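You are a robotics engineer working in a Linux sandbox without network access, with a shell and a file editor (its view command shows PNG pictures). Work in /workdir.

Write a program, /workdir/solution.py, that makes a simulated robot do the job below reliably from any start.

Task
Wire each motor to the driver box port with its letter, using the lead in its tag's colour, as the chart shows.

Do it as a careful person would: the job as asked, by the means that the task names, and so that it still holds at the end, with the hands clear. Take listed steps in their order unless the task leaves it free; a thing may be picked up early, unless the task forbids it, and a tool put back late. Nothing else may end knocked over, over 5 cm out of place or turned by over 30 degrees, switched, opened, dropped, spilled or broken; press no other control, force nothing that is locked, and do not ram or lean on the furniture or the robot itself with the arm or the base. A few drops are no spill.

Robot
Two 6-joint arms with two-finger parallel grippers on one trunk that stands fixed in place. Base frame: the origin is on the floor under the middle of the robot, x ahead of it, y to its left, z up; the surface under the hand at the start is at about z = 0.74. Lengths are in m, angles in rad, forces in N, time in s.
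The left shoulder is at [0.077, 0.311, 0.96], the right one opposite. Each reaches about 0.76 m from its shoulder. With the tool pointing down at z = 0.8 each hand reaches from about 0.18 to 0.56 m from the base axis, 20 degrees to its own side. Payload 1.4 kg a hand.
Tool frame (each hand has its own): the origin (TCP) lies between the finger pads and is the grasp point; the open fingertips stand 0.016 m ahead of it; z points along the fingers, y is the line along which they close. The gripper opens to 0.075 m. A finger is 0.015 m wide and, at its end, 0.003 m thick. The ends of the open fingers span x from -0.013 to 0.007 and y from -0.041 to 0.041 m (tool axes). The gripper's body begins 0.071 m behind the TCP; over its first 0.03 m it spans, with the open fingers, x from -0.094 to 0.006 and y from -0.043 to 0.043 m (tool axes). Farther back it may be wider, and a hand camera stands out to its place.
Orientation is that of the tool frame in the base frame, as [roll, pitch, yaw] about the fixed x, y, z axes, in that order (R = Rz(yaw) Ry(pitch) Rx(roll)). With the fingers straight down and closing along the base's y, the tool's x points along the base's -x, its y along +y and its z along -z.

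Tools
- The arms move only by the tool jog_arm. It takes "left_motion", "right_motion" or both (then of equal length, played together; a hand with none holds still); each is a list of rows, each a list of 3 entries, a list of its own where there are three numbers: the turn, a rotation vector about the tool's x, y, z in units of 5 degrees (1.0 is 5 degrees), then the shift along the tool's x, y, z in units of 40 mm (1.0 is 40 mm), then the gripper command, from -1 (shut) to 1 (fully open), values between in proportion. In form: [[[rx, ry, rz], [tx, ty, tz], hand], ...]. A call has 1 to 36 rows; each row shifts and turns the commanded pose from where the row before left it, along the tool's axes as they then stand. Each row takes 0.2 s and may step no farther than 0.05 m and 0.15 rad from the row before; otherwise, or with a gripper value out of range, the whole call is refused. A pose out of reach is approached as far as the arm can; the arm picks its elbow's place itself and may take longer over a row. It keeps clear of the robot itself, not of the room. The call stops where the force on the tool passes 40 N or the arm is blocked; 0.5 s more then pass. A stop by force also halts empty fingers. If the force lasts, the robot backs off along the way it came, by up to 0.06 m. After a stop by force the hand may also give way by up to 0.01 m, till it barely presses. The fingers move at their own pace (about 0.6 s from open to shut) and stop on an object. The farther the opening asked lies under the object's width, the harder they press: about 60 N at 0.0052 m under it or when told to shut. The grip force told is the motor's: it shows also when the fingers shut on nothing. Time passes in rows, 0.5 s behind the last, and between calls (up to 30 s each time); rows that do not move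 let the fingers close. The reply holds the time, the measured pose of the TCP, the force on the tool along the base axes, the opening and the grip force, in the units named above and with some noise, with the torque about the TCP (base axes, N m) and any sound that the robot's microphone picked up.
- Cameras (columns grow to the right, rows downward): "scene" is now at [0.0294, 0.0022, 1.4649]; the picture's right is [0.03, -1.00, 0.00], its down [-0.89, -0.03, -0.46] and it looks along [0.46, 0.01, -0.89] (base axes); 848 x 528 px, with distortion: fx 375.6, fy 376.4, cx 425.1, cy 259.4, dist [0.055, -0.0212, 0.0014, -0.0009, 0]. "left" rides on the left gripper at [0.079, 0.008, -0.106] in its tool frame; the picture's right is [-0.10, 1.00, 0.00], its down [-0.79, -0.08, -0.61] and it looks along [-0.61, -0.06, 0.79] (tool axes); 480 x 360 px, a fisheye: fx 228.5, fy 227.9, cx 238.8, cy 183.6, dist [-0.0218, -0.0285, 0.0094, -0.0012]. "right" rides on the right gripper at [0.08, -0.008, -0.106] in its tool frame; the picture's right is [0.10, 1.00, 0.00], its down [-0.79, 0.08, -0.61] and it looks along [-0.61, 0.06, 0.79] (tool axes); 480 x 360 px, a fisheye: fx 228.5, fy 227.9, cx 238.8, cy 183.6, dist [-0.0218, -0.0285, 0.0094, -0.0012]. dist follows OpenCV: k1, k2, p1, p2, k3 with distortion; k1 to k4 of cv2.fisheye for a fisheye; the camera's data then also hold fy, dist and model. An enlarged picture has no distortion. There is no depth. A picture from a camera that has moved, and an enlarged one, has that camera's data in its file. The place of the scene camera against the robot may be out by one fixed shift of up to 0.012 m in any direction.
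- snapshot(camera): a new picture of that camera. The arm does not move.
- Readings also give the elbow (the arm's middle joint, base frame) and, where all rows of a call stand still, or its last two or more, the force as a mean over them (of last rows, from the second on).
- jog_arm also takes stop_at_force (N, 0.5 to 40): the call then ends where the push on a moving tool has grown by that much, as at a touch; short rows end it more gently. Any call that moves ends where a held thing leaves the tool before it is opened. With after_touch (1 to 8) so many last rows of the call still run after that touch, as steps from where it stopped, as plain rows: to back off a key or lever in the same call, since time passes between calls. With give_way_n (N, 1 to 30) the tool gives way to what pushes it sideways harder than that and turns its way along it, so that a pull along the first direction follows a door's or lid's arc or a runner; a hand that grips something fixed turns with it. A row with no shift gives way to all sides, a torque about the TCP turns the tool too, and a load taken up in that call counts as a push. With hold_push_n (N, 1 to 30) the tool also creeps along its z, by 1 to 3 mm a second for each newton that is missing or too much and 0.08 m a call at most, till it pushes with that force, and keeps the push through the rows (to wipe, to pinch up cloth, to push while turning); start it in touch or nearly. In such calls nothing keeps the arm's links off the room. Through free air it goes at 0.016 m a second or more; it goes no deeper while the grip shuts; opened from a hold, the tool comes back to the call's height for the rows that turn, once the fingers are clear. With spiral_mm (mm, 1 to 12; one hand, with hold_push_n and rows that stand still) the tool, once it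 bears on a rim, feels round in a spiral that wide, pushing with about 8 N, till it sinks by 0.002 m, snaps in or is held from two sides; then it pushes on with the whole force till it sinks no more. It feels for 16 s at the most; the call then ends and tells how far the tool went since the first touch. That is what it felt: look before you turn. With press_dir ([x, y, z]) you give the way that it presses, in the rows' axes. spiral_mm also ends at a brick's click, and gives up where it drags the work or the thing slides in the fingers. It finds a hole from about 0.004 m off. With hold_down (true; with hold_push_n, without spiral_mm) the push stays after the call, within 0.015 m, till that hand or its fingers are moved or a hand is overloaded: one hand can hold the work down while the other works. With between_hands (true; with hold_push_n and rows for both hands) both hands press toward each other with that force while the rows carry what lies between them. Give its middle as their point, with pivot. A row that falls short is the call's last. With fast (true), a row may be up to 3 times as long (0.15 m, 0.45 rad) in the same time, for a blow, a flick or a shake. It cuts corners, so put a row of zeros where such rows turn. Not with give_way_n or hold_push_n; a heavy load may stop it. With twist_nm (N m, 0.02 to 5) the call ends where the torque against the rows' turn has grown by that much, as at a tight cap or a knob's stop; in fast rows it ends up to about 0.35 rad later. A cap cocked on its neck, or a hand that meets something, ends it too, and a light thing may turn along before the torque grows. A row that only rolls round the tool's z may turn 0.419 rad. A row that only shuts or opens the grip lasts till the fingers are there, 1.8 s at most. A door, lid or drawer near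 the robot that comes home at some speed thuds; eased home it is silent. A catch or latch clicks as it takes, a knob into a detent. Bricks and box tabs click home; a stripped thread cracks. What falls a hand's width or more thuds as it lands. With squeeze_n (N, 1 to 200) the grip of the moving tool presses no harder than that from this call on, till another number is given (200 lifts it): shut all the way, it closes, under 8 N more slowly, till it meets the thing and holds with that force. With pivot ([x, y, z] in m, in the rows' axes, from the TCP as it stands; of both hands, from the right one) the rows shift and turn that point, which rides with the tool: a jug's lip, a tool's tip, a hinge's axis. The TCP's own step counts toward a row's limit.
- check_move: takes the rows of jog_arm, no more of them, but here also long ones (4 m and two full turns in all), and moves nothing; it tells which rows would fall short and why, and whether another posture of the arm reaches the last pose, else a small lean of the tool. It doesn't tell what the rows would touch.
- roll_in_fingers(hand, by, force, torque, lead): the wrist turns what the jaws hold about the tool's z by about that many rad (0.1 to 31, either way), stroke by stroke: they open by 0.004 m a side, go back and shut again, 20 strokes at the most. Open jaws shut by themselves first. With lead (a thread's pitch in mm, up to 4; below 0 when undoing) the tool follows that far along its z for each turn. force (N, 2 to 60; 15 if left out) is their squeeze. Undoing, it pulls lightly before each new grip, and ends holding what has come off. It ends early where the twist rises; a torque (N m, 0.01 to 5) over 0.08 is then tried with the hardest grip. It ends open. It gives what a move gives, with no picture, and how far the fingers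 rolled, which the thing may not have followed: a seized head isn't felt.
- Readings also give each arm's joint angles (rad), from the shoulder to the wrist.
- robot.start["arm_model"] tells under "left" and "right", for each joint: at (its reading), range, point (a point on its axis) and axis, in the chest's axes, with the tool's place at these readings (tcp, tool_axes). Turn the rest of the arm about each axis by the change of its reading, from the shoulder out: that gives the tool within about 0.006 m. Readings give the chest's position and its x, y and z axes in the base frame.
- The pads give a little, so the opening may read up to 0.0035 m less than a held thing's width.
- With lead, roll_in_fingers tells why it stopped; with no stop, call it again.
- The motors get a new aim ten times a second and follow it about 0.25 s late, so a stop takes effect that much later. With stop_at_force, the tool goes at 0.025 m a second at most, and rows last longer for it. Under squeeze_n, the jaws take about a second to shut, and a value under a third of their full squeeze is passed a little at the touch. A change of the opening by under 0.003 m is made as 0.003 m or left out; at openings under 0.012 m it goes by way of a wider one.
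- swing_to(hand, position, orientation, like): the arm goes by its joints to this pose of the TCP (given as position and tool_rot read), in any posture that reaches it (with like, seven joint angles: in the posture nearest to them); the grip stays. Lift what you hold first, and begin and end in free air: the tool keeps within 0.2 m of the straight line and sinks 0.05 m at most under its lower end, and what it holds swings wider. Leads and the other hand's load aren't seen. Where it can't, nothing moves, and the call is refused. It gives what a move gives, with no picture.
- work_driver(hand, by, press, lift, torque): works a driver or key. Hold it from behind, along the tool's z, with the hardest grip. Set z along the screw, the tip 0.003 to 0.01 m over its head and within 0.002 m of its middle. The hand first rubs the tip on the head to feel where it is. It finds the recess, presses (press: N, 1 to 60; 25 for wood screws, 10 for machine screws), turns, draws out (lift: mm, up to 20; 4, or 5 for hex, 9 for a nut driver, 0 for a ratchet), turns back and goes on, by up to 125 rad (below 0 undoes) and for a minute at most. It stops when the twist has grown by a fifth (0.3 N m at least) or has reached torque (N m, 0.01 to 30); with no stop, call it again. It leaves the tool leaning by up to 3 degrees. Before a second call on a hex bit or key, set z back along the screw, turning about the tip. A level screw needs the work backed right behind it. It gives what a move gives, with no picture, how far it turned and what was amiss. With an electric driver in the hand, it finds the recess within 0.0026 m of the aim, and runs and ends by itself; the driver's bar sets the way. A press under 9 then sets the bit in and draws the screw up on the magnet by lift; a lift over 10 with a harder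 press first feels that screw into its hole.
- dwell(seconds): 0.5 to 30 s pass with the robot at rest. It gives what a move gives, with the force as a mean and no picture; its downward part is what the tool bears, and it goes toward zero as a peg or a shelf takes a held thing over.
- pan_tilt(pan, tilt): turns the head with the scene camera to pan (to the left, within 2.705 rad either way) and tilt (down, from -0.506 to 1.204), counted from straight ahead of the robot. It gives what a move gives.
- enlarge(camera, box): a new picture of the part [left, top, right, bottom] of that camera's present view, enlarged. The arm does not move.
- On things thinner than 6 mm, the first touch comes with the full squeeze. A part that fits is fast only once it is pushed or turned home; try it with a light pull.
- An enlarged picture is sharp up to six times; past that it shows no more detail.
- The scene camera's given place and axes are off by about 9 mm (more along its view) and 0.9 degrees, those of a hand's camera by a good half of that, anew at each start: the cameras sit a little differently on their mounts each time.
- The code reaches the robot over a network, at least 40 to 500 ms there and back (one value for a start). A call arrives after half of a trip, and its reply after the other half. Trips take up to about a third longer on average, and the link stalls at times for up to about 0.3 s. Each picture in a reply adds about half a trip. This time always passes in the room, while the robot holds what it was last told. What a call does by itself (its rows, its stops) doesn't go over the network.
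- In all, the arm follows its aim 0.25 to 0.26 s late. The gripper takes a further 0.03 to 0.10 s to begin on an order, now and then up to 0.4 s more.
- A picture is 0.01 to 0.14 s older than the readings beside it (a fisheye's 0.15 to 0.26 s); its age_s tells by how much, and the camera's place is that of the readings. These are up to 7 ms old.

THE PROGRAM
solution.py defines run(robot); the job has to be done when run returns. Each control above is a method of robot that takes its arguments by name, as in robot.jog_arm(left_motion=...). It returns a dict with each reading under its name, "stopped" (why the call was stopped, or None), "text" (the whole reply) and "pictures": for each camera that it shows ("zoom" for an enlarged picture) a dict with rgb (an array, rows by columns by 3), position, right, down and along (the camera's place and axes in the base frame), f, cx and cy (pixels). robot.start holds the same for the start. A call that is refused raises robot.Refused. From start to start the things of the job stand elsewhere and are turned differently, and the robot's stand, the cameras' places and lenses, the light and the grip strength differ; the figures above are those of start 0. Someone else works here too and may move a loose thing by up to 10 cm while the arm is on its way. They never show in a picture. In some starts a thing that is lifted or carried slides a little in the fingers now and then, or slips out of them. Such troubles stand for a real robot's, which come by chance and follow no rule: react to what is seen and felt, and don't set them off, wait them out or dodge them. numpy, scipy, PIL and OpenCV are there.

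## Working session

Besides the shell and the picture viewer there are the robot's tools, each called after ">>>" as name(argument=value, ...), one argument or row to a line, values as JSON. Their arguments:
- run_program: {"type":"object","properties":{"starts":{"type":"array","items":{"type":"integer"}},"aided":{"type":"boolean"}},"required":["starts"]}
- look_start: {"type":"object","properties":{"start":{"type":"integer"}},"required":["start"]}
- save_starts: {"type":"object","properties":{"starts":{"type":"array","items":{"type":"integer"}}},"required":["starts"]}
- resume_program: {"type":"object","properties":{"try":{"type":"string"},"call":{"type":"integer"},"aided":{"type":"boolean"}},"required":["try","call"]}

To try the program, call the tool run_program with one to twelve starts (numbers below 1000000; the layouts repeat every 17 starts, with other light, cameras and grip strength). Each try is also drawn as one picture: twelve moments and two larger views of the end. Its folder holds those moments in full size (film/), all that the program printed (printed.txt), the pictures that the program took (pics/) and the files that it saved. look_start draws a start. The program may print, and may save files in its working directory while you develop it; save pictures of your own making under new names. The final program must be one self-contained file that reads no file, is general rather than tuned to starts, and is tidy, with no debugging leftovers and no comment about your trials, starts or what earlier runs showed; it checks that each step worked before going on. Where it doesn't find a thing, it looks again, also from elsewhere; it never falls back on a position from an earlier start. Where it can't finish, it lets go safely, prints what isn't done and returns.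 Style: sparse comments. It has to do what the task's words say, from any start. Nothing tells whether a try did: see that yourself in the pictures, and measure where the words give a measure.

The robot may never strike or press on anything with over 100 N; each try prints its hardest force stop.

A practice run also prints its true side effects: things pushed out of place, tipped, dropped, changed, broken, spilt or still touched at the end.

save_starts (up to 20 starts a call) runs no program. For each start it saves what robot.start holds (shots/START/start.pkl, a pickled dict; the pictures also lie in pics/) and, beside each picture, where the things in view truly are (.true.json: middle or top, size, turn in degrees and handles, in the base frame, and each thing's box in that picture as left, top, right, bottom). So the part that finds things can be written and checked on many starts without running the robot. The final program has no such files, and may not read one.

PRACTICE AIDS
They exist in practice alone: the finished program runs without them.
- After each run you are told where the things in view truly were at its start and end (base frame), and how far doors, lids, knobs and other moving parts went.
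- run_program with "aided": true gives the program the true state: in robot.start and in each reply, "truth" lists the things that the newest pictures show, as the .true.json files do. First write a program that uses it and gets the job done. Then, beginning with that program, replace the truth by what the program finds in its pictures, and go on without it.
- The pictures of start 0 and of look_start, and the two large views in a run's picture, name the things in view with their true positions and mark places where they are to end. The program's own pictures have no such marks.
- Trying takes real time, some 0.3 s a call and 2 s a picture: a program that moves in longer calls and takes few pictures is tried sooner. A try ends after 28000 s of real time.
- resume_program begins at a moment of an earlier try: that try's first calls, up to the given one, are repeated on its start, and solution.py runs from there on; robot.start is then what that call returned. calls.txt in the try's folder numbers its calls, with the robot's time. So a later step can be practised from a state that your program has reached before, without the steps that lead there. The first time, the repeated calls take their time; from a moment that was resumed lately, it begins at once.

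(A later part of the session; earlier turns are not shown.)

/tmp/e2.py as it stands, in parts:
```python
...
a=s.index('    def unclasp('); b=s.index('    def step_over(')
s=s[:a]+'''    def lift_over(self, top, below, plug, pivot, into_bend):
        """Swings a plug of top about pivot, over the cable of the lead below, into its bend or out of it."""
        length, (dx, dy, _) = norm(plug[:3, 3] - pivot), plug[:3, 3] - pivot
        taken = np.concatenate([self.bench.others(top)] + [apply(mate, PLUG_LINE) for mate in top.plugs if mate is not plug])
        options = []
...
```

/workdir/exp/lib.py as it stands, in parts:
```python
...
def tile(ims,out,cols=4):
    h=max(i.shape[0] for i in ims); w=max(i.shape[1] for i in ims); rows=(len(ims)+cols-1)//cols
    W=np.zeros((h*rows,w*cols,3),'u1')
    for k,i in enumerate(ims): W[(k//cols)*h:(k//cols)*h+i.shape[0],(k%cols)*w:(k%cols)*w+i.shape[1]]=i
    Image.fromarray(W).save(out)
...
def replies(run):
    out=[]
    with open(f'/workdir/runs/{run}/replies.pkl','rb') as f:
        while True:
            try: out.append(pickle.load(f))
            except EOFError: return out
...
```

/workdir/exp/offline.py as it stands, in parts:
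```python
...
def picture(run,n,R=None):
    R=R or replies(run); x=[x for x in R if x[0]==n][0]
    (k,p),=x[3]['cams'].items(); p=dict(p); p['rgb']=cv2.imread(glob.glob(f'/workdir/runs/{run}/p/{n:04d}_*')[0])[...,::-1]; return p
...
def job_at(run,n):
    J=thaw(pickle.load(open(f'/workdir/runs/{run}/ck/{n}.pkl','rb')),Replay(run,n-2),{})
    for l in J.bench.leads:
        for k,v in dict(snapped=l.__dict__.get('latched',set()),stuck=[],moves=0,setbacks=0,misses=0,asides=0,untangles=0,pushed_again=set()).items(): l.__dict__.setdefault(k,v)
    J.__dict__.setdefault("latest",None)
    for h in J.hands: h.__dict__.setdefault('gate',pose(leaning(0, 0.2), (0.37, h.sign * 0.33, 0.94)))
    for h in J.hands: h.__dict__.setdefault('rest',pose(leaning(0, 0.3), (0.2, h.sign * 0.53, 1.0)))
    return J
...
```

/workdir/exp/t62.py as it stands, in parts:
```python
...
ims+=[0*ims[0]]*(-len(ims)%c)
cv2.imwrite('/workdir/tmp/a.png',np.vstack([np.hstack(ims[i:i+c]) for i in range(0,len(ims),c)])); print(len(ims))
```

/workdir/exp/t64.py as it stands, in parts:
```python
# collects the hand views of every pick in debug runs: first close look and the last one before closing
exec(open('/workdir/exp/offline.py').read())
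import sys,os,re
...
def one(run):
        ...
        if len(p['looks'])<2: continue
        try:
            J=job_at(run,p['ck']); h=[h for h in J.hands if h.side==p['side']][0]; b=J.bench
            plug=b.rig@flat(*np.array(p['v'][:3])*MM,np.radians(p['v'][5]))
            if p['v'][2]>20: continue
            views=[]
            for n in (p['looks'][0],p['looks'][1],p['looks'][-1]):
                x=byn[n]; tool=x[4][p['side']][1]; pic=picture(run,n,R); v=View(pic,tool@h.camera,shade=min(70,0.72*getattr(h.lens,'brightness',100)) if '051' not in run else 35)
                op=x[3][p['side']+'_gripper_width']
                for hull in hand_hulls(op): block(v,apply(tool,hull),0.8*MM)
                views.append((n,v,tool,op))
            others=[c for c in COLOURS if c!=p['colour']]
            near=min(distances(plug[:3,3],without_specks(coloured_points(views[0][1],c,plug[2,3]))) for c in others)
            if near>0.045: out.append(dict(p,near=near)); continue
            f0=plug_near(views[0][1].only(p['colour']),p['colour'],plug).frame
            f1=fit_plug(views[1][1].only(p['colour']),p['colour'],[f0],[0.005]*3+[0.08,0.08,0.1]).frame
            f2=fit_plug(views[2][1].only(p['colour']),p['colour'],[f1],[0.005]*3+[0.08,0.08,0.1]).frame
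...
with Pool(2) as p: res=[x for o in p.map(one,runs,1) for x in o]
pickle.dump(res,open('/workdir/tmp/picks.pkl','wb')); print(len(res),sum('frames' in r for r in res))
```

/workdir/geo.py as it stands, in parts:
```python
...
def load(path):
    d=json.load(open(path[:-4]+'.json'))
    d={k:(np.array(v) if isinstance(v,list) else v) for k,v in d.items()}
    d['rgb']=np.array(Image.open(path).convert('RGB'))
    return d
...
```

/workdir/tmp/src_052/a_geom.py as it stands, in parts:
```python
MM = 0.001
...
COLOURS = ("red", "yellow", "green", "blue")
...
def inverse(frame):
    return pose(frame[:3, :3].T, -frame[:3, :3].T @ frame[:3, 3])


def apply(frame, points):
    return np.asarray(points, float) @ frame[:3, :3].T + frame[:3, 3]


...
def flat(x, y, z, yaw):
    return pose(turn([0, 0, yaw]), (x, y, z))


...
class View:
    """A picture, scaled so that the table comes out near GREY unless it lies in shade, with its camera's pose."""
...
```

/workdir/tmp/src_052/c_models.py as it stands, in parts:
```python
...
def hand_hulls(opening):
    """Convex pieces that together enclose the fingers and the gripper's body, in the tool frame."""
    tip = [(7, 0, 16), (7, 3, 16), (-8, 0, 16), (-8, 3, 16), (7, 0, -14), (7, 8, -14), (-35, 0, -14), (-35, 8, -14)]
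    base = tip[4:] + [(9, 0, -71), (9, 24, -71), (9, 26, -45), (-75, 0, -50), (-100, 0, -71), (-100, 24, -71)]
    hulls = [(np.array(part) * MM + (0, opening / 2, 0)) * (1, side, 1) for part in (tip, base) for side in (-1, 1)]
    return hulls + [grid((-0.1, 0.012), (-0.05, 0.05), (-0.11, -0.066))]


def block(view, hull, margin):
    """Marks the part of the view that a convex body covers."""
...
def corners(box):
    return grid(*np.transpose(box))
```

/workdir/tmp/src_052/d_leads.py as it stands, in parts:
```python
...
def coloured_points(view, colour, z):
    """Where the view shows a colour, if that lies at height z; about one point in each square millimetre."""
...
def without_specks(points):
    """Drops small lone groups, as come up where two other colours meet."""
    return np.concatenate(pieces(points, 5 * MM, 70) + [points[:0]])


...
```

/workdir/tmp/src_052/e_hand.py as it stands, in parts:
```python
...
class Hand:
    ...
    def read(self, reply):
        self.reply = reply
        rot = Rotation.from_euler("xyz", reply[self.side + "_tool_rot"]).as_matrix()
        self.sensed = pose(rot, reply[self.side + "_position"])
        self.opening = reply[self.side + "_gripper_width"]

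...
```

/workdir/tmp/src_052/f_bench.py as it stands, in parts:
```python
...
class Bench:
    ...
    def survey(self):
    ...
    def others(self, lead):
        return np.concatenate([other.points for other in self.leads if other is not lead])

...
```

```bash
cd /workdir && cp tmp/final_052.py solution.py; cat tmp/t64.out
```

```text
033_start343 30 KeyError('right_gripper_width')
033_start343 47 KeyError('right_gripper_width')
033_start343 95 KeyError('left_gripper_width')
033_start343 113 KeyError('right_gripper_width')
033_start343 145 KeyError('right_gripper_width')
033_start343 181 KeyError('left_gripper_width')
033_start343 213 KeyError('left_gripper_width')
033_start343 253 KeyError('left_gripper_width')
033_start343 289 KeyError('right_gripper_width')
033_start343 321 KeyError('right_gripper_width')
033_start344 31 KeyError('right_gripper_width')
033_start344 48 KeyError('right_gripper_width')
033_start344 86 KeyError('left_gripper_width')
033_start344 107 KeyError('right_gripper_width')
033_start344 145 KeyError('right_gripper_width')
033_start344 179 KeyError('left_gripper_width')
033_start344 214 KeyError('left_gripper_width')
033_start344 254 KeyError('left_gripper_width')
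033_start344 290 KeyError('right_gripper_width')
033_start344 325 KeyError('right_gripper_width')
033_start348 16 KeyError('right_gripper_width')
033_start348 33 KeyError('left_gripper_width')
033_start348 106 KeyError('left_gripper_width')
033_start348 123 KeyError('left_gripper_width')
033_start348 159 KeyError('right_gripper_width')
033_start348 192 KeyError('left_gripper_width')
033_start348 226 KeyError('left_gripper_width')
033_start348 264 KeyError('left_gripper_width')
033_start348 304 KeyError('right_gripper_width')
033_start348 390 KeyError('right_gripper_width')
033_start351 17 KeyError('right_gripper_width')
033_start351 34 KeyError('right_gripper_width')
033_start351 72 KeyError('left_gripper_width')
033_start351 91 KeyError('left_gripper_width')
033_start351 127 KeyError('right_gripper_width')
033_start351 168 KeyError('left_gripper_width')
033_start351 204 KeyError('left_gripper_width')
033_start351 240 KeyError('left_gripper_width')
033_start351 278 KeyError('right_gripper_width')
033_start351 316 KeyError('right_gripper_width')
033_start356 46 KeyError('right_gripper_width')
033_start356 63 KeyError('right_gripper_width')
033_start356 116 KeyError('left_gripper_width')
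033_start356 173 KeyError('left_gripper_width')
033_start356 190 KeyError('right_gripper_width')
033_start356 230 KeyError('right_gripper_width')
033_start356 262 KeyError('left_gripper_width')
033_start356 295 KeyError('left_gripper_width')
033_start356 337 KeyError('left_gripper_width')
033_start356 377 KeyError('right_gripper_width')
033_start356 413 KeyError('right_gripper_width')
033_start384 64 KeyError('right_gripper_width')
033_start384 95 KeyError('right_gripper_width')
033_start384 172 KeyError('left_gripper_width')
033_start384 207 KeyError('right_gripper_width')
033_start384 247 KeyError('right_gripper_width')
033_start384 300 KeyError('left_gripper_width')
033_start384 336 KeyError('left_gripper_width')
033_start384 368 KeyError('right_gripper_width')
033_start384 405 KeyError('right_gripper_width')
033_start384 437 KeyError('right_gripper_width')
038_start510 31 KeyError('right_gripper_width')
038_start510 49 KeyError('right_gripper_width')
038_start510 97 KeyError('left_gripper_width')
038_start510 114 KeyError('left_gripper_width')
038_start510 153 KeyError('right_gripper_width')
038_start510 189 KeyError('left_gripper_width')
038_start510 225 KeyError('left_gripper_width')
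038_start510 264 KeyError('left_gripper_width')
038_start510 302 KeyError('right_gripper_width')
038_start510 340 KeyError('right_gripper_width')
038_start513 31 KeyError('right_gripper_width')
038_start513 48 KeyError('right_gripper_width')
038_start513 99 KeyError('left_gripper_width')
038_start513 122 KeyError('left_gripper_width')
038_start513 142 KeyError('right_gripper_width')
038_start513 174 KeyError('right_gripper_width')
038_start513 212 KeyError('left_gripper_width')
038_start513 236 KeyError('left_gripper_width')
038_start513 270 KeyError('left_gripper_width')
038_start513 292 KeyError('left_gripper_width')
038_start513 327 KeyError('left_gripper_width')
038_start513 359 KeyError('right_gripper_width')
038_start513 394 KeyError('right_gripper_width')
038_start515 31 KeyError('right_gripper_width')
038_start515 58 KeyError('right_gripper_width')
038_start515 75 KeyError('right_gripper_width')
038_start515 143 KeyError('left_gripper_width')
038_start515 166 KeyError('left_gripper_width')
038_start515 183 KeyError('left_gripper_width')
038_start515 222 KeyError('right_gripper_width')
038_start515 257 KeyError('left_gripper_width')
038_start515 297 KeyError('left_gripper_width')
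038_start515 331 KeyError('left_gripper_width')
038_start515 354 KeyError('left_gripper_width')
038_start515 384 KeyError('right_gripper_width')
038_start515 418 KeyError('right_gripper_width')
038_start519 30 KeyError('right_gripper_width')
038_start519 47 KeyError('left_gripper_width')
038_start519 88 KeyError('left_gripper_width')
038_start519 105 KeyError('left_gripper_width')
038_start519 139 KeyError('right_gripper_width')
038_start519 175 KeyError('left_gripper_width')
038_start519 215 KeyError('left_gripper_width')
038_start519 237 KeyError('left_gripper_width')
038_start519 273 KeyError('left_gripper_width')
038_start519 307 KeyError('left_gripper_width')
038_start519 332 KeyError('left_gripper_width')
038_start519 367 KeyError('right_gripper_width')
038_start519 399 KeyError('right_gripper_width')
038_start522 31 KeyError('right_gripper_width')
038_start522 48 KeyError('right_gripper_width')
038_start522 102 KeyError('left_gripper_width')
038_start522 120 KeyError('left_gripper_width')
038_start522 143 KeyError('left_gripper_width')
038_start522 190 KeyError('right_gripper_width')
038_start522 227 KeyError('left_gripper_width')
038_start522 267 KeyError('left_gripper_width')
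038_start522 299 KeyError('left_gripper_width')
038_start522 335 KeyError('right_gripper_width')
038_start522 370 KeyError('right_gripper_width')
039_start612 57 KeyError('right_gripper_width')
039_start612 74 KeyError('right_gripper_width')
039_start612 92 KeyError('right_gripper_width')
039_start612 109 KeyError('right_gripper_width')
039_start612 147 KeyError('left_gripper_width')
039_start612 165 KeyError('left_gripper_width')
039_start612 199 KeyError('right_gripper_width')
039_start612 237 KeyError('left_gripper_width')
039_start612 271 KeyError('left_gripper_width')
039_start612 303 KeyError('left_gripper_width')
039_start612 335 KeyError('right_gripper_width')
039_start612 372 KeyError('right_gripper_width')
039_start613 57 KeyError('right_gripper_width')
039_start613 79 KeyError('right_gripper_width')
039_start613 454 KeyError('left_gripper_width')
039_start613 503 KeyError('left_gripper_width')
039_start613 520 KeyError('right_gripper_width')
039_start613 537 KeyError('right_gripper_width')
039_start613 569 KeyError('right_gripper_width')
039_start613 605 KeyError('left_gripper_width')
039_start613 639 KeyError('left_gripper_width')
039_start613 802 KeyError('left_gripper_width')
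039_start613 839 KeyError('left_gripper_width')
039_start614 86 KeyError('right_gripper_width')
039_start614 103 KeyError('right_gripper_width')
039_start614 160 KeyError('left_gripper_width')
039_start614 177 KeyError('right_gripper_width')
039_start614 215 KeyError('right_gripper_width')
039_start614 254 KeyError('left_gripper_width')
039_start614 290 KeyError('left_gripper_width')
039_start614 324 KeyError('left_gripper_width')
039_start614 356 KeyError('right_gripper_width')
039_start614 390 KeyError('right_gripper_width')
039_start615 56 KeyError('right_gripper_width')
039_start615 73 KeyError('right_gripper_width')
039_start615 130 KeyError('left_gripper_width')
039_start615 150 KeyError('right_gripper_width')
039_start615 187 KeyError('right_gripper_width')
039_start615 227 KeyError('left_gripper_width')
039_start615 259 KeyError('left_gripper_width')
039_start615 296 KeyError('left_gripper_width')
039_start615 330 KeyError('right_gripper_width')
039_start615 367 KeyError('right_gripper_width')
039_start616 57 KeyError('right_gripper_width')
039_start616 75 KeyError('right_gripper_width')
039_start616 105 KeyError('left_gripper_width')
039_start616 138 KeyError('right_gripper_width')
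039_start616 174 KeyError('right_gripper_width')
039_start616 208 KeyError('left_gripper_width')033_start342 51 KeyError('right_gripper_width')
033_start342 79 KeyError('right_gripper_width')
033_start342 115 KeyError('left_gripper_width')
033_start342 132 KeyError('right_gripper_width')
033_start342 166 KeyError('right_gripper_width')
033_start342 200 KeyError('left_gripper_width')
033_start342 247 KeyError('left_gripper_width')
033_start342 287 KeyError('left_gripper_width')
033_start342 319 KeyError('right_gripper_width')
033_start342 357 KeyError('right_gripper_width')
033_start347 31 KeyError('right_gripper_width')
033_start347 48 KeyError('right_gripper_width')
033_start347 104 KeyError('left_gripper_width')
033_start347 121 KeyError('left_gripper_width')
033_start347 155 KeyError('right_gripper_width')
033_start347 191 KeyError('left_gripper_width')
033_start347 228 KeyError('left_gripper_width')
033_start347 262 KeyError('left_gripper_width')
033_start347 295 KeyError('right_gripper_width')
033_start347 327 KeyError('right_gripper_width')
033_start347 347 KeyError('right_gripper_width')
033_start350 62 KeyError('right_gripper_width')
033_start350 93 KeyError('right_gripper_width')
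033_start350 162 KeyError('left_gripper_width')
033_start350 179 KeyError('right_gripper_width')
033_start350 211 KeyError('right_gripper_width')
033_start350 251 KeyError('right_gripper_width')
033_start350 286 KeyError('left_gripper_width')
033_start350 321 KeyError('left_gripper_width')
033_start350 379 KeyError('right_gripper_width')
033_start350 419 KeyError('right_gripper_width')
033_start350 449 KeyError('right_gripper_width')
033_start352 31 KeyError('right_gripper_width')
033_start352 48 KeyError('right_gripper_width')
033_start352 103 KeyError('left_gripper_width')
033_start352 120 KeyError('left_gripper_width')
033_start352 154 KeyError('right_gripper_width')
033_start352 188 KeyError('left_gripper_width')
033_start352 221 KeyError('left_gripper_width')
033_start352 253 KeyError('left_gripper_width')
033_start352 293 KeyError('right_gripper_width')
033_start352 333 KeyError('right_gripper_width')
033_start359 45 KeyError('right_gripper_width')
033_start359 76 KeyError('right_gripper_width')
033_start359 115 KeyError('left_gripper_width')
033_start359 132 KeyError('right_gripper_width')
033_start359 170 KeyError('right_gripper_width')
033_start359 202 KeyError('left_gripper_width')
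033_start359 234 KeyError('left_gripper_width')
033_start359 268 KeyError('left_gripper_width')
033_start359 308 KeyError('right_gripper_width')
033_start359 342 KeyError('right_gripper_width')
033_start367 60 KeyError('right_gripper_width')
033_start367 91 KeyError('right_gripper_width')
033_start367 168 KeyError('left_gripper_width')
033_start367 185 KeyError('right_gripper_width')
033_start367 216 KeyError('right_gripper_width')
033_start367 247 KeyError('left_gripper_width')
033_start367 265 KeyError('right_gripper_width')
033_start367 300 KeyError('right_gripper_width')
033_start367 319 KeyError('right_gripper_width')
033_start367 355 KeyError('right_gripper_width')
033_start367 408 KeyError('left_gripper_width')
033_start367 448 KeyError('left_gripper_width')
033_start367 484 KeyError('right_gripper_width')
033_start367 522 KeyError('right_gripper_width')
033_start367 557 KeyError('right_gripper_width')
038_start511 31 KeyError('right_gripper_width')
038_start511 54 KeyError('left_gripper_width')
038_start511 72 KeyError('right_gripper_width')
038_start511 107 KeyError('left_gripper_width')
038_start511 125 KeyError('right_gripper_width')
038_start511 147 KeyError('right_gripper_width')
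038_start511 188 KeyError('right_gripper_width')
038_start511 232 KeyError('left_gripper_width')
038_start511 254 KeyError('left_gripper_width')
038_start511 290 KeyError('left_gripper_width')
038_start511 322 KeyError('left_gripper_width')
038_start511 354 KeyError('right_gripper_width')
038_start511 391 KeyError('right_gripper_width')
038_start514 31 KeyError('right_gripper_width')
038_start514 48 KeyError('right_gripper_width')
038_start514 84 KeyError('left_gripper_width')
038_start514 102 KeyError('right_gripper_width')
038_start514 138 KeyError('right_gripper_width')
038_start514 178 KeyError('left_gripper_width')
038_start514 219 KeyError('left_gripper_width')
038_start514 261 KeyError('left_gripper_width')
038_start514 284 KeyError('left_gripper_width')
038_start514 320 KeyError('right_gripper_width')
038_start514 355 KeyError('right_gripper_width')
038_start514 380 KeyError('right_gripper_width')
038_start517 17 KeyError('right_gripper_width')
038_start517 37 KeyError('right_gripper_width')
038_start517 87 KeyError('left_gripper_width')
038_start517 109 KeyError('left_gripper_width')
038_start517 126 KeyError('left_gripper_width')
038_start517 161 KeyError('right_gripper_width')
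038_start517 193 KeyError('left_gripper_width')
038_start517 229 KeyError('left_gripper_width')
038_start517 251 KeyError('left_gripper_width')
038_start517 291 KeyError('left_gripper_width')
038_start517 314 KeyError('left_gripper_width')
038_start517 385 KeyError('left_gripper_width')
038_start517 402 KeyError('left_gripper_width')
038_start517 429 KeyError('left_gripper_width')
038_start517 470 KeyError('left_gripper_width')
038_start517 620 KeyError('left_gripper_width')
038_start517 771 KeyError('left_gripper_width')
038_start517 917 KeyError('left_gripper_width')
038_start517 1067 KeyError('left_gripper_width')
038_start517 1217 KeyError('left_gripper_width')
038_start517 1370 KeyError('left_gripper_width')
038_start517 1397 KeyError('left_gripper_width')
038_start517 1438 KeyError('left_gripper_width')
038_start517 1474 KeyError('right_gripper_width')
038_start517 1516 KeyError('right_gripper_width')
038_start517 1553 KeyError('left_gripper_width')
038_start517 1732 KeyError('left_gripper_width')
040_start680 59 KeyError('right_gripper_width')
040_start680 76 KeyError('right_gripper_width')
040_start680 93 KeyError('right_gripper_width')
040_start680 110 KeyError('right_gripper_width')
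040_start680 187 KeyError('left_gripper_width')
040_start680 204 KeyError('left_gripper_width')
040_start680 221 KeyError('left_gripper_width')
040_start680 240 KeyError('left_gripper_width')
040_start680 282 KeyError('right_gripper_width')
040_start680 317 KeyError('left_gripper_width')
040_start680 370 KeyError('left_gripper_width')
040_start680 404 KeyError('left_gripper_width')
040_start680 445 KeyError('right_gripper_width')
040_start680 481 KeyError('right_gripper_width')
040_start682 77 KeyError('right_gripper_width')
040_start682 108 KeyError('right_gripper_width')
040_start682 164 KeyError('left_gripper_width')
040_start682 182 KeyError('right_gripper_width')
040_start682 221 KeyError('right_gripper_width')
040_start682 231 KeyError('right_gripper_width')
040_start682 266 KeyError('left_gripper_width')
040_start682 301 KeyError('left_gripper_width')
< truncated lines 311-370 >
...Error('right_gripper_width')
039_start620 115 KeyError('left_gripper_width')
039_start620 169 KeyError('left_gripper_width')
039_start620 186 KeyError('left_gripper_width')
039_start620 204 KeyError('left_gripper_width')
039_start620 240 KeyError('right_gripper_width')
039_start620 275 KeyError('left_gripper_width')
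039_start620 313 KeyError('left_gripper_width')
039_start620 345 KeyError('left_gripper_width')
039_start620 388 KeyError('right_gripper_width')
039_start620 415 KeyError('right_gripper_width')
039_start620 464 KeyError('left_gripper_width')
039_start621 56 KeyError('right_gripper_width')
039_start621 73 KeyError('right_gripper_width')
039_start621 90 KeyError('right_gripper_width')
039_start621 107 KeyError('left_gripper_width')
039_start621 145 KeyError('left_gripper_width')
039_start621 163 KeyError('left_gripper_width')
039_start621 203 KeyError('right_gripper_width')
039_start621 239 KeyError('left_gripper_width')
039_start621 273 KeyError('left_gripper_width')
039_start621 308 KeyError('left_gripper_width')
039_start621 345 KeyError('right_gripper_width')
039_start621 385 KeyError('right_gripper_width')
039_start623 57 KeyError('right_gripper_width')
039_start623 74 KeyError('right_gripper_width')
039_start623 122 KeyError('left_gripper_width')
039_start623 142 KeyError('left_gripper_width')
039_start623 161 KeyError('left_gripper_width')
039_start623 174 KeyError('left_gripper_width')
039_start623 202 KeyError('left_gripper_width')
039_start623 229 KeyError('left_gripper_width')
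039_start623 274 KeyError('left_gripper_width')
039_start623 329 KeyError('right_gripper_width')
039_start623 368 KeyError('left_gripper_width')
039_start623 406 KeyError('left_gripper_width')
039_start623 446 KeyError('left_gripper_width')
039_start623 482 KeyError('right_gripper_width')
039_start623 519 KeyError('right_gripper_width')
039_start624 64 KeyError('right_gripper_width')
039_start624 81 KeyError('right_gripper_width')
039_start624 132 KeyError('left_gripper_width')
039_start624 149 KeyError('left_gripper_width')
039_start624 189 KeyError('right_gripper_width')
039_start624 228 KeyError('left_gripper_width')
039_start624 262 KeyError('left_gripper_width')
039_start624 307 KeyError('left_gripper_width')
039_start624 345 KeyError('right_gripper_width')
039_start624 379 KeyError('right_gripper_width')
039_start626 58 KeyError('right_gripper_width')
039_start626 75 KeyError('right_gripper_width')
039_start626 153 KeyError('left_gripper_width')
039_start626 170 KeyError('left_gripper_width')
039_start626 218 KeyError('right_gripper_width')
039_start626 252 KeyError('left_gripper_width')
039_start626 287 KeyError('left_gripper_width')
039_start626 321 KeyError('left_gripper_width')
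039_start626 367 KeyError('right_gripper_width')
039_start626 401 KeyError('right_gripper_width')
040_start681 59 KeyError('right_gripper_width')
040_start681 76 KeyError('right_gripper_width')
040_start681 93 KeyError('right_gripper_width')
040_start681 133 KeyError('left_gripper_width')
040_start681 180 KeyError('right_gripper_width')
040_start681 215 KeyError('right_gripper_width')
040_start681 248 KeyError('left_gripper_width')
040_start681 286 KeyError('left_gripper_width')
040_start681 320 KeyError('left_gripper_width')
040_start681 362 KeyError('right_gripper_width')
040_start681 399 KeyError('right_gripper_width')
040_start684 45 KeyError('right_gripper_width')
040_start684 63 KeyError('right_gripper_width')
040_start684 99 KeyError('left_gripper_width')
040_start684 146 KeyError('left_gripper_width')
040_start684 163 KeyError('right_gripper_width')
040_start684 205 KeyError('right_gripper_width')
040_start684 246 KeyError('left_gripper_width')
040_start684 304 KeyError('left_gripper_width')
040_start684 341 KeyError('left_gripper_width')
040_start684 376 KeyError('right_gripper_width')
040_start684 417 KeyError('right_gripper_width')
040_start688 64 KeyError('right_gripper_width')
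040_start688 81 KeyError('left_gripper_width')
040_start688 155 KeyError('left_gripper_width')
040_start688 172 KeyError('left_gripper_width')
040_start688 205 KeyError('right_gripper_width')
040_start688 244 KeyError('left_gripper_width')
040_start688 285 KeyError('left_gripper_width')
040_start688 320 KeyError('left_gripper_width')
040_start688 353 KeyError('right_gripper_width')
040_start688 408 KeyError('right_gripper_width')
040_start690 67 KeyError('right_gripper_width')
040_start690 98 KeyError('right_gripper_width')
040_start690 188 KeyError('left_gripper_width')
040_start690 205 KeyError('left_gripper_width')
040_start690 236 KeyError('left_gripper_width')
040_start690 253 KeyError('right_gripper_width')
040_start690 270 KeyError('left_gripper_width')
040_start690 301 KeyError('right_gripper_width')
040_start690 336 KeyError('right_gripper_width')
040_start690 445 KeyError('right_gripper_width')
040_start690 523 KeyError('right_gripper_width')
040_start690 540 KeyError('right_gripper_width')
040_start690 577 KeyError('left_gripper_width')
040_start690 612 KeyError('left_gripper_width')
040_start690 653 KeyError('right_gripper_width')
040_start690 690 KeyError('right_gripper_width')
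040_start690 727 KeyError('right_gripper_width')
040_start695 59 KeyError('right_gripper_width')
040_start695 76 KeyError('right_gripper_width')
040_start695 93 KeyError('right_gripper_width')
040_start695 129 KeyError('right_gripper_width')
040_start695 224 KeyError('left_gripper_width')
040_start695 241 KeyError('left_gripper_width')
040_start695 280 KeyError('right_gripper_width')
040_start695 316 KeyError('left_gripper_width')
040_start695 351 KeyError('left_gripper_width')
040_start695 396 KeyError('left_gripper_width')
040_start695 429 KeyError('right_gripper_width')
040_start695 466 KeyError('right_gripper_width')
040_start696 65 KeyError('right_gripper_width')
040_start696 83 KeyError('right_gripper_width')
040_start696 142 KeyError('left_gripper_width')
040_start696 161 KeyError('right_gripper_width')
040_start696 203 KeyError('right_gripper_width')
040_start696 240 KeyError('left_gripper_width')
040_start696 275 KeyError('left_gripper_width')
040_start696 310 KeyError('left_gripper_width')
040_start696 351 KeyError('right_gripper_width')
040_start696 388 KeyError('right_gripper_width')
041_start613 57 KeyError('right_gripper_width')
041_start613 74 KeyError('right_gripper_width')
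041_start613 91 KeyError('right_gripper_width')
041_start613 108 KeyError('right_gripper_width')
041_start613 155 KeyError('left_gripper_width')
041_start613 173 KeyError('left_gripper_width')
041_start613 190 KeyError('left_gripper_width')
041_start613 207 KeyError('right_gripper_width')
041_start682 57 KeyError('right_gripper_width')
041_start682 74 KeyError('right_gripper_width')
041_start682 124 KeyError('left_gripper_width')
041_start682 141 KeyError('right_gripper_width')
041_start682 176 KeyError('right_gripper_width')
041_start686 43 KeyError('right_gripper_width')
041_start686 76 KeyError('right_gripper_width')
041_start686 111 KeyError('right_gripper_width')
041_start686 128 KeyError('right_gripper_width')
041_start686 145 KeyError('right_gripper_width')
041_start686 162 KeyError('right_gripper_width')
041_start686 212 KeyError('left_gripper_width')
041_start686 230 KeyError('left_gripper_width')
041_start690 63 KeyError('right_gripper_width')
041_start690 94 KeyError('right_gripper_width')
041_start690 188 KeyError('left_gripper_width')
041_start690 206 KeyError('right_gripper_width')
041_start694 57 KeyError('right_gripper_width')
041_start694 75 KeyError('right_gripper_width')
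041_start694 110 KeyError('left_gripper_width')
041_start694 127 KeyError('left_gripper_width')
041_start694 165 KeyError('right_gripper_width')
041_start694 200 KeyError('left_gripper_width')
041_start694 236 KeyError('left_gripper_width')
041_start695 58 KeyError('right_gripper_width')
041_start695 75 KeyError('right_gripper_width')
041_start695 95 KeyError('right_gripper_width')
041_start695 112 KeyError('right_gripper_width')
041_start695 166 KeyError('left_gripper_width')
041_start695 183 KeyError('left_gripper_width')
042_start694 62 KeyError('right_gripper_width')
042_start694 79 KeyError('right_gripper_width')
042_start694 92 KeyError('right_gripper_width')
042_start694 105 KeyError('right_gripper_width')
042_start694 135 KeyError('right_gripper_width')
042_start694 185 KeyError('right_gripper_width')
042_start694 238 KeyError('right_gripper_width')
042_start694 258 KeyError('right_gripper_width')
044_start737 17 KeyError('right_gripper_width')
044_start737 48 KeyError('right_gripper_width')
044_start737 65 KeyError('right_gripper_width')
044_start737 82 KeyError('right_gripper_width')
044_start737 99 KeyError('right_gripper_width')
044_start737 150 KeyError('left_gripper_width')
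044_start737 167 KeyError('left_gripper_width')
044_start737 203 KeyError('right_gripper_width')
044_start737 236 KeyError('left_gripper_width')
044_start737 269 KeyError('left_gripper_width')
044_start737 307 KeyError('left_gripper_width')
044_start737 342 KeyError('right_gripper_width')
044_start737 375 KeyError('right_gripper_width')
044_start741 60 KeyError('right_gripper_width')
044_start741 93 KeyError('right_gripper_width')
044_start741 170 KeyError('left_gripper_width')
044_start741 204 KeyError('left_gripper_width')
044_start741 221 KeyError('right_gripper_width')
044_start741 238 KeyError('right_gripper_width')
044_start741 275 KeyError('right_gripper_width')
044_start741 318 KeyError('left_gripper_width')
044_start741 353 KeyError('left_gripper_width')
044_start741 388 KeyError('right_gripper_width')
044_start741 423 KeyError('right_gripper_width')
044_start741 460 KeyError('right_gripper_width')
044_start746 32 KeyError('right_gripper_width')
044_start746 49 KeyError('right_gripper_width')
044_start746 66 KeyError('right_gripper_width')
044_start746 83 KeyError('right_gripper_width')
044_start746 132 KeyError('left_gripper_width')
044_start746 150 KeyError('left_gripper_width')
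044_start746 167 KeyError('left_gripper_width')
044_start746 184 KeyError('left_gripper_width')
044_start746 219 KeyError('right_gripper_width')
044_start746 254 KeyError('left_gripper_width')
044_start746 304 KeyError('left_gripper_width')
044_start746 331 KeyError('left_gripper_width')
044_start746 376 KeyError('left_gripper_width')
044_start746 411 KeyError('right_gripper_width')
044_start746 450 KeyError('right_gripper_width')
044_start747 46 KeyError('right_gripper_width')
044_start747 63 KeyError('right_gripper_width')
044_start747 112 KeyError('left_gripper_width')
044_start747 129 KeyError('left_gripper_width')
044_start747 147 KeyError('left_gripper_width')
044_start747 164 KeyError('right_gripper_width')
044_start747 197 KeyError('right_gripper_width')
044_start747 234 KeyError('left_gripper_width')
044_start747 267 KeyError('left_gripper_width')
044_start747 325 KeyError('left_gripper_width')
044_start747 360 KeyError('right_gripper_width')
044_start747 401 KeyError('right_gripper_width')
044_start754 17 KeyError('right_gripper_width')
044_start754 48 KeyError('right_gripper_width')
044_start754 65 KeyError('right_gripper_width')
044_start754 83 KeyError('right_gripper_width')
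044_start754 101 KeyError('right_gripper_width')
044_start754 162 KeyError('left_gripper_width')
044_start754 180 KeyError('left_gripper_width')
044_start754 224 KeyError('right_gripper_width')
044_start754 257 KeyError('left_gripper_width')
044_start754 291 KeyError('left_gripper_width')
044_start754 326 KeyError('left_gripper_width')
044_start754 365 KeyError('right_gripper_width')
044_start754 402 KeyError('right_gripper_width')
044_start758 60 KeyError('right_gripper_width')
044_start758 92 KeyError('right_gripper_width')
044_start758 160 KeyError('left_gripper_width')
044_start758 177 KeyError('right_gripper_width')
044_start758 213 KeyError('left_gripper_width')
044_start758 230 KeyError('right_gripper_width')
044_start758 266 KeyError('right_gripper_width')
044_start758 357 KeyError('left_gripper_width')
044_start758 396 KeyError('left_gripper_width')
044_start758 435 KeyError('right_gripper_width')
044_start758 474 KeyError('right_gripper_width')
044_start763 32 KeyError('right_gripper_width')
044_start763 49 KeyError('right_gripper_width')
044_start763 66 KeyError('right_gripper_width')
044_start763 84 KeyError('right_gripper_width')
044_start763 141 KeyError('left_gripper_width')
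044_start763 158 KeyError('left_gripper_width')
044_start763 176 KeyError('left_gripper_width')
044_start763 193 KeyError('left_gripper_width')
044_start763 230 KeyError('right_gripper_width')
044_start763 265 KeyError('left_gripper_width')
044_start763 299 KeyError('left_gripper_width')
044_start763 362 KeyError('left_gripper_width')
044_start763 414 KeyError('right_gripper_width')
044_start763 448 KeyError('right_gripper_width')
044_start764 46 KeyError('right_gripper_width')
044_start764 63 KeyError('right_gripper_width')
044_start764 110 KeyError('left_gripper_width')
044_start764 159 KeyError('left_gripper_width')
044_start764 177 KeyError('right_gripper_width')
044_start764 212 KeyError('right_gripper_width')
044_start764 251 KeyError('left_gripper_width')
044_start764 288 KeyError('left_gripper_width')
044_start764 325 KeyError('right_gripper_width')
044_start764 359 KeyError('right_gripper_width')
044_start764 393 KeyError('right_gripper_width')
044_start775 74 KeyError('right_gripper_width')
044_start775 106 KeyError('right_gripper_width')
044_start775 172 KeyError('left_gripper_width')
044_start775 207 KeyError('left_gripper_width')
044_start775 225 KeyError('right_gripper_width')
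044_start775 263 KeyError('right_gripper_width')
044_start775 298 KeyError('left_gripper_width')
044_start775 333 KeyError('left_gripper_width')
044_start775 368 KeyError('right_gripper_width')
044_start775 412 KeyError('right_gripper_width')
044_start775 455 KeyError('right_gripper_width')
044_start792 46 KeyError('right_gripper_width')
044_start792 80 KeyError('right_gripper_width')
044_start792 170 KeyError('left_gripper_width')
044_start792 187 KeyError('right_gripper_width')
044_start792 219 KeyError('right_gripper_width')
044_start792 254 KeyError('right_gripper_width')
044_start792 295 KeyError('left_gripper_width')
044_start792 330 KeyError('left_gripper_width')
044_start792 365 KeyError('right_gripper_width')
044_start792 406 KeyError('right_gripper_width')
044_start792 441 KeyError('right_gripper_width')
044_start826 60 KeyError('right_gripper_width')
044_start826 91 KeyError('right_gripper_width')
044_start826 157 KeyError('left_gripper_width')
044_start826 196 KeyError('left_gripper_width')
044_start826 213 KeyError('right_gripper_width')
044_start826 246 KeyError('right_gripper_width')
044_start826 288 KeyError('left_gripper_width')
044_start826 322 KeyError('left_gripper_width')
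044_start826 365 KeyError('right_gripper_width')
044_start826 406 KeyError('right_gripper_width')
044_start826 4390 0
```

```bash
cd /workdir; sed -i "s/op=x\[3\]\[p\['side'\]+'_gripper_width'\]/op=0.032/" exp/t64.py; export OMP_NUM_THREADS=1 OPENBLAS_NUM_THREADS=1; timeout 570 python3 exp/t64.py 033_ 038_ 039_ 04 051_ > tmp/t64.out 2>&1; wc -l tmp/t64.out; tail -3 tmp/t64.out | cut -c1-200
```

```text
1 tmp/t64.out
923 162
```

```bash
cd /workdir && cat > exp/t65.py <<'EOF'
exec(open('/workdir/exp/offline.py').read())
note=lambda *a:None
P=[p for p in pickle.load(open('/workdir/tmp/picks.pkl','rb')) if 'frames' in p]
def view_of(p,k,R):
    v=View(picture(p['run'],p['ns'][k],R),p['tools'][k]@p['camera'],shade=35 if '051' in p['run'] else 70)
    for hull in hand_hulls(0.032): block(v,apply(p['tools'][k],hull),0.8*MM)
    for s in p['solids']: block(v,apply(p['rig'],corners(s)),1.5*MM)
    return v
def flanks(view,colour,plug):
    pts=np.concatenate([coloured_points(view,o,plug[2,3]) for o in COLOURS if o!=colour])
    local=apply(inverse(plug),without_specks(pts))
    beside=local[(local[:,0]>-0.02)&(local[:,0]<0.006),1]
    return [np.min(side*beside[side*beside>0],initial=0.05)-0.008 for side in (1,-1)]
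rows=[]; cache={}
for p in P:
    R=cache.get(p['run']) or replies(p['run']); cache={p['run']:R}
    f=[flanks(view_of(p,k,R),p['colour'],p['frames'][k]) for k in range(3)]
    if min(map(min,f))<0.012: rows.append((p,np.array(f)*1000,R))
ims=[]
for p,f,R in sorted(rows,key=lambda r:r[1][:2].min()):
    print(p['run'][:3],p['run'][9:],p['ck'],p['colour'],f.round(0).astype(int).tolist(),len(p['looks']),p['fail'][:40])
    im=np.hstack([cv2.resize(np.clip(view_of(p,k,R).rgb*1.2,0,255).astype('u1'),(190,190)) for k in (0,2)]); cv2.putText(im,'%s %d %.0f'%(p['run'][9:],p['ck'],f[:2].min()),(3,14),0,0.5,(255,255,255)); ims.append(im)
tile(ims[:24],'/workdir/tmp/a.png',4)
EOF
python3 exp/t65.py | head -40
```

```text
038 517 1438 red [[-8, -8], [-8, -8], [-8, -8]] 3 
042 694 105 green [[-8, -8], [-8, -8], [-8, -8]] 4 the green plug is not in the fingers as 
040 686 75 green [[-8, -8], [-8, -8], [-8, -8]] 3 
040 684 304 yellow [[-8, -8], [-8, -8], [-8, -8]] 3 
045 894 186 blue [[42, -6], [42, -7], [-8, -8]] 3 
045 962 180 blue [[42, 42], [42, -6], [-8, -8]] 4 
045 928 214 blue [[42, -6], [42, -5], [42, -1]] 5 
038 517 1397 red [[42, -1], [42, -6], [42, -5]] 5 the fingers do not get around the red pl
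038 517 1370 red [[-6, -6], [42, -5], [42, -5]] 5 the fingers do not get around the red pl
042 694 79 red [[-3, 42], [-6, 42], [-6, 42]] 2 the red plug is no longer between the fi
044 809 194 blue [[-5, -4], [0, 3], [12, 42]] 3 
040 682 231 blue [[-5, 42], [-4, 42], [4, 42]] 3 
033 367 216 blue [[42, -4], [42, 42], [42, 42]] 3 
038 517 1067 yellow [[42, -4], [42, -3], [42, -3]] 3 the yellow plug did not go into its sock
042 694 135 green [[42, 0], [42, -4], [-8, -8]] 5 
039 620 464 green [[-4, 42], [-2, 42], [10, 42]] 5 
042 694 92 red [[-2, 42], [-3, 42], [-3, 42]] 2 the red plug is no longer between the fi
041 686 76 green [[33, -1], [42, -2], [18, 6]] 5 
038 517 771 yellow [[42, -1], [42, -1], [42, 1]] 3 the yellow plug did not go into its sock
038 517 620 yellow [[42, -1], [42, 0], [42, 1]] 3 the yellow plug did not go into its sock
040 694 1635 green [[-1, 42], [2, 42], [8, 42]] 5 the fingers do not get around the green 
044 764 110 yellow [[-1, 0], [2, 5], [5, 9]] 3 
040 694 1607 green [[-1, 42], [2, 42], [8, 42]] 5 the fingers do not get around the green 
038 517 1732 yellow [[42, 0], [42, -1], [42, 0]] 3 the yellow plug did not go into its sock
044 826 246 blue [[42, -1], [42, 1], [42, 2]] 3 
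040 694 1579 green [[-1, 42], [2, 42], [8, 42]] 5 the fingers do not get around the green 
044 741 275 blue [[1, 0], [1, 42], [0, 42]] 3 
038 517 917 yellow [[42, 0], [42, 0], [42, 2]] 3 the yellow plug did not go into its sock
040 682 221 blue [[1, 0], [1, 42], [1, 42]] 2 the blue plug is no longer between the f
040 694 1468 green [[0, 42], [2, 42], [8, 42]] 5 the fingers do not get around the green 
044 775 207 blue [[0, 42], [1, 42], [11, 42]] 3 
040 694 1510 green [[0, 42], [3, 42], [8, 42]] 5 the fingers do not get around the green 
033 359 170 blue [[1, 0], [1, 42], [0, 42]] 3 
040 690 336 blue [[42, 0], [42, 0], [42, 2]] 3 
038 517 1217 yellow [[42, 0], [42, 0], [42, 2]] 4 the yellow plug did not go into its sock
044 826 196 blue [[0, 0], [4, 8], [16, 42]] 3 
033 356 116 yellow [[0, 0], [3, 5], [11, 11]] 5 
040 694 1537 green [[0, 42], [2, 42], [8, 42]] 5 the fingers do not get around the green 
040 694 1441 green [[0, 42], [2, 42], [9, 42]] 5 the fingers do not get around the green 
038 517 402 yellow [[0, 42], [0, 42], [0, 42]] 5 the fingers do not get around the yellow
```

View /workdir/tmp/a.png

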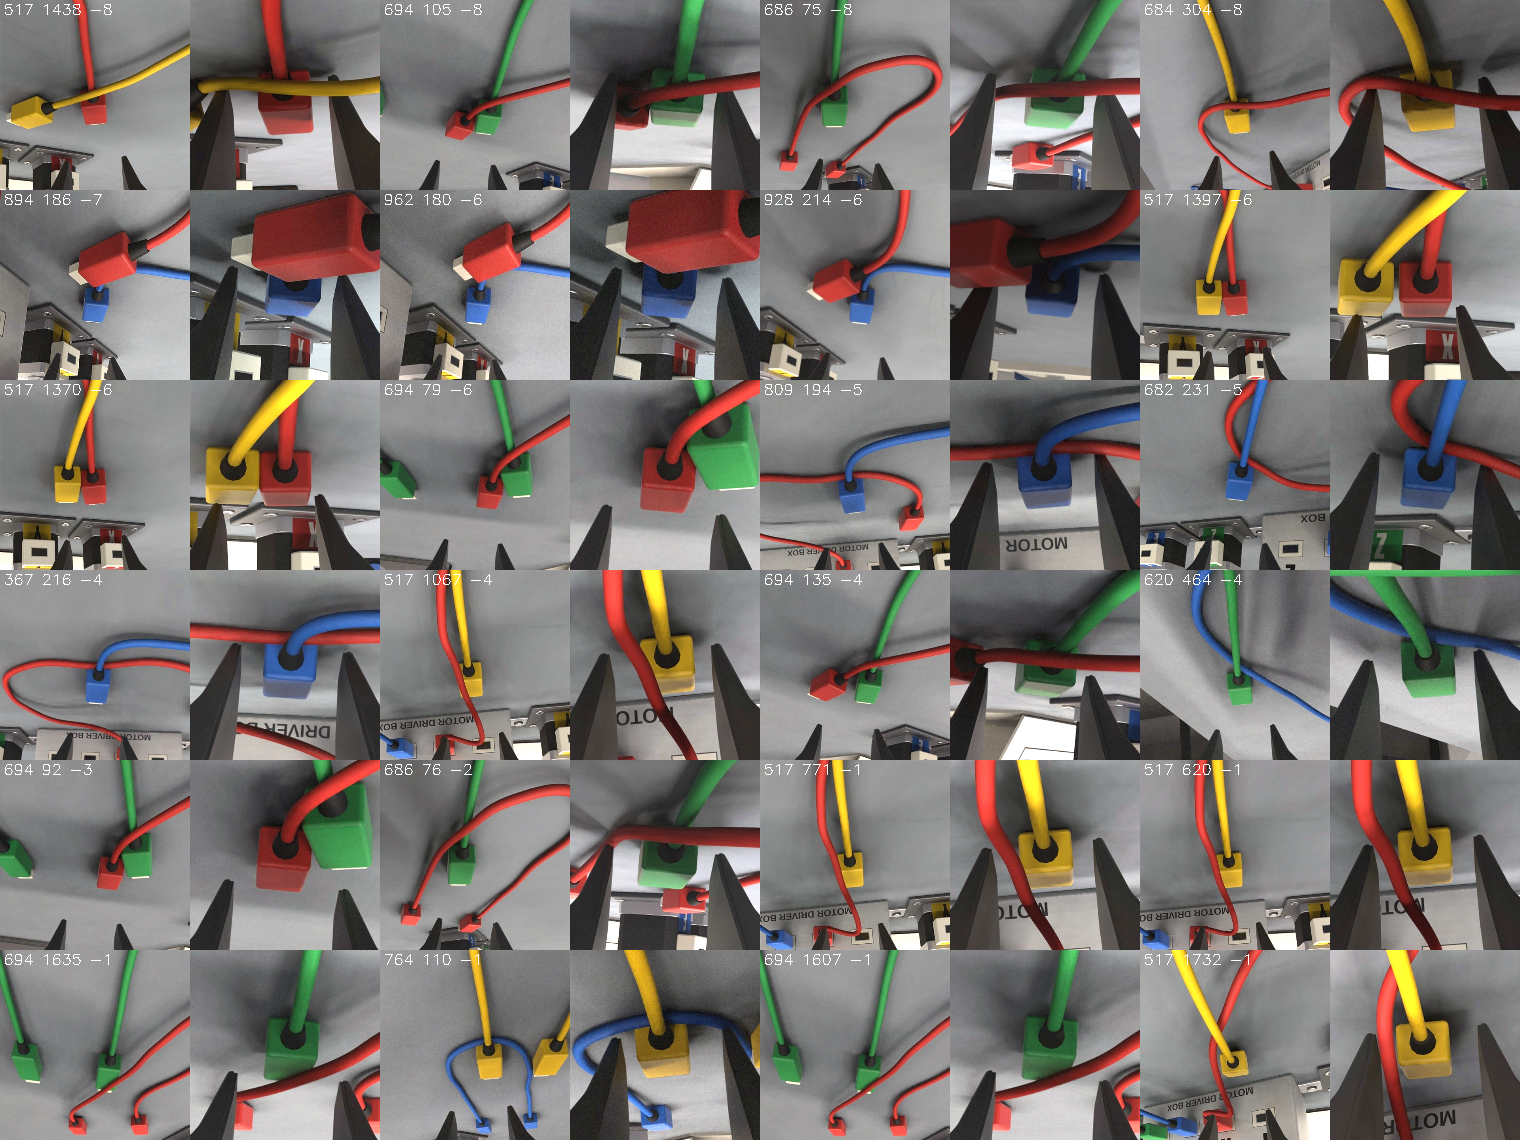

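```bash
cd /workdir; cat > exp/t66.py <<'EOF'
exec(open('/workdir/exp/offline.py').read())
from multiprocessing import Pool
note=lambda *a:None
P=[p for p in pickle.load(open('/workdir/tmp/picks.pkl','rb')) if 'frames' in p and not p['run'].startswith('040_start694')]
def one(p):
    J=job_at(p['run'],p['ck']); b=J.bench; b.survey(); lead=[l for l in b.leads if l.colour==p['colour']][0]
    plug=b.rig@flat(*np.array(p['v'][:3])*MM,np.radians(p['v'][5]))
    x,y,_=apply(inverse(plug),b.others(lead)).T
    c=[int(np.sum((np.abs(x+0.008)<0.01)&(np.abs(s*y-0.015)<0.006))) for s in (1,-1)]
    return c,p['run'][:3],p['run'][9:],p['ck'],p['colour'],len(p['looks']),p['fail'][:36]
cv2.setNumThreads(1)
with Pool(2) as pool: res=pool.map(one,P)
res.sort(key=lambda r:-max(r[0]))
for r in res[:26]: print(*r)
print('failed, low count:',[(max(r[0]),r[2],r[3]) for r in res[26:] if r[-1]])
EOF
export OMP_NUM_THREADS=1 OPENBLAS_NUM_THREADS=1; python3 exp/t66.py 2>&1 | tail -30 | cut -c1-400
```

```text
[0, 243] 039 613 802 yellow 3 
[0, 222] 039 623 274 blue 5 
[0, 214] 033 367 355 blue 5 
[0, 213] 033 384 247 blue 5 
[0, 212] 038 517 470 yellow 3 the yellow plug did not go into its 
[0, 208] 038 517 1370 red 5 the fingers do not get around the re
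[0, 201] 038 517 1397 red 5 the fingers do not get around the re
[0, 199] 038 522 143 blue 4 
[0, 198] 044 758 266 blue 5 
[0, 190] 041 682 176 blue 3 
[0, 152] 044 826 246 blue 3 
[144, 9] 044 775 207 blue 3 
[142, 130] 044 826 196 blue 3 
[141, 0] 040 682 231 blue 3 
[0, 138] 040 690 336 blue 3 
[138, 89] 044 809 194 blue 3 
[0, 135] 039 623 229 blue 5 the fingers do not get around the bl
[0, 133] 044 809 250 blue 5 
[0, 130] 039 623 202 blue 5 the fingers do not get around the bl
[128, 0] 038 517 402 yellow 5 the fingers do not get around the ye
[125, 0] 038 517 429 yellow 5 the fingers do not get around the ye
[122, 0] 042 694 79 red 2 the red plug is no longer between th
[122, 0] 042 694 92 red 2 the red plug is no longer between th
[21, 121] 033 367 216 blue 3 
[0, 107] 038 517 314 yellow 4 the yellow plug is not in the finger
[0, 96] 038 517 1438 red 3 
failed, low count: [(75, '682', 221), (68, '694', 105), (61, '517', 1553), (4, '517', 1217), (4, '613', 639), (0, '517', 620), (0, '517', 771), (0, '517', 917), (0, '517', 1067), (0, '517', 1732), (0, '623', 161), (0, '623', 174)]
```

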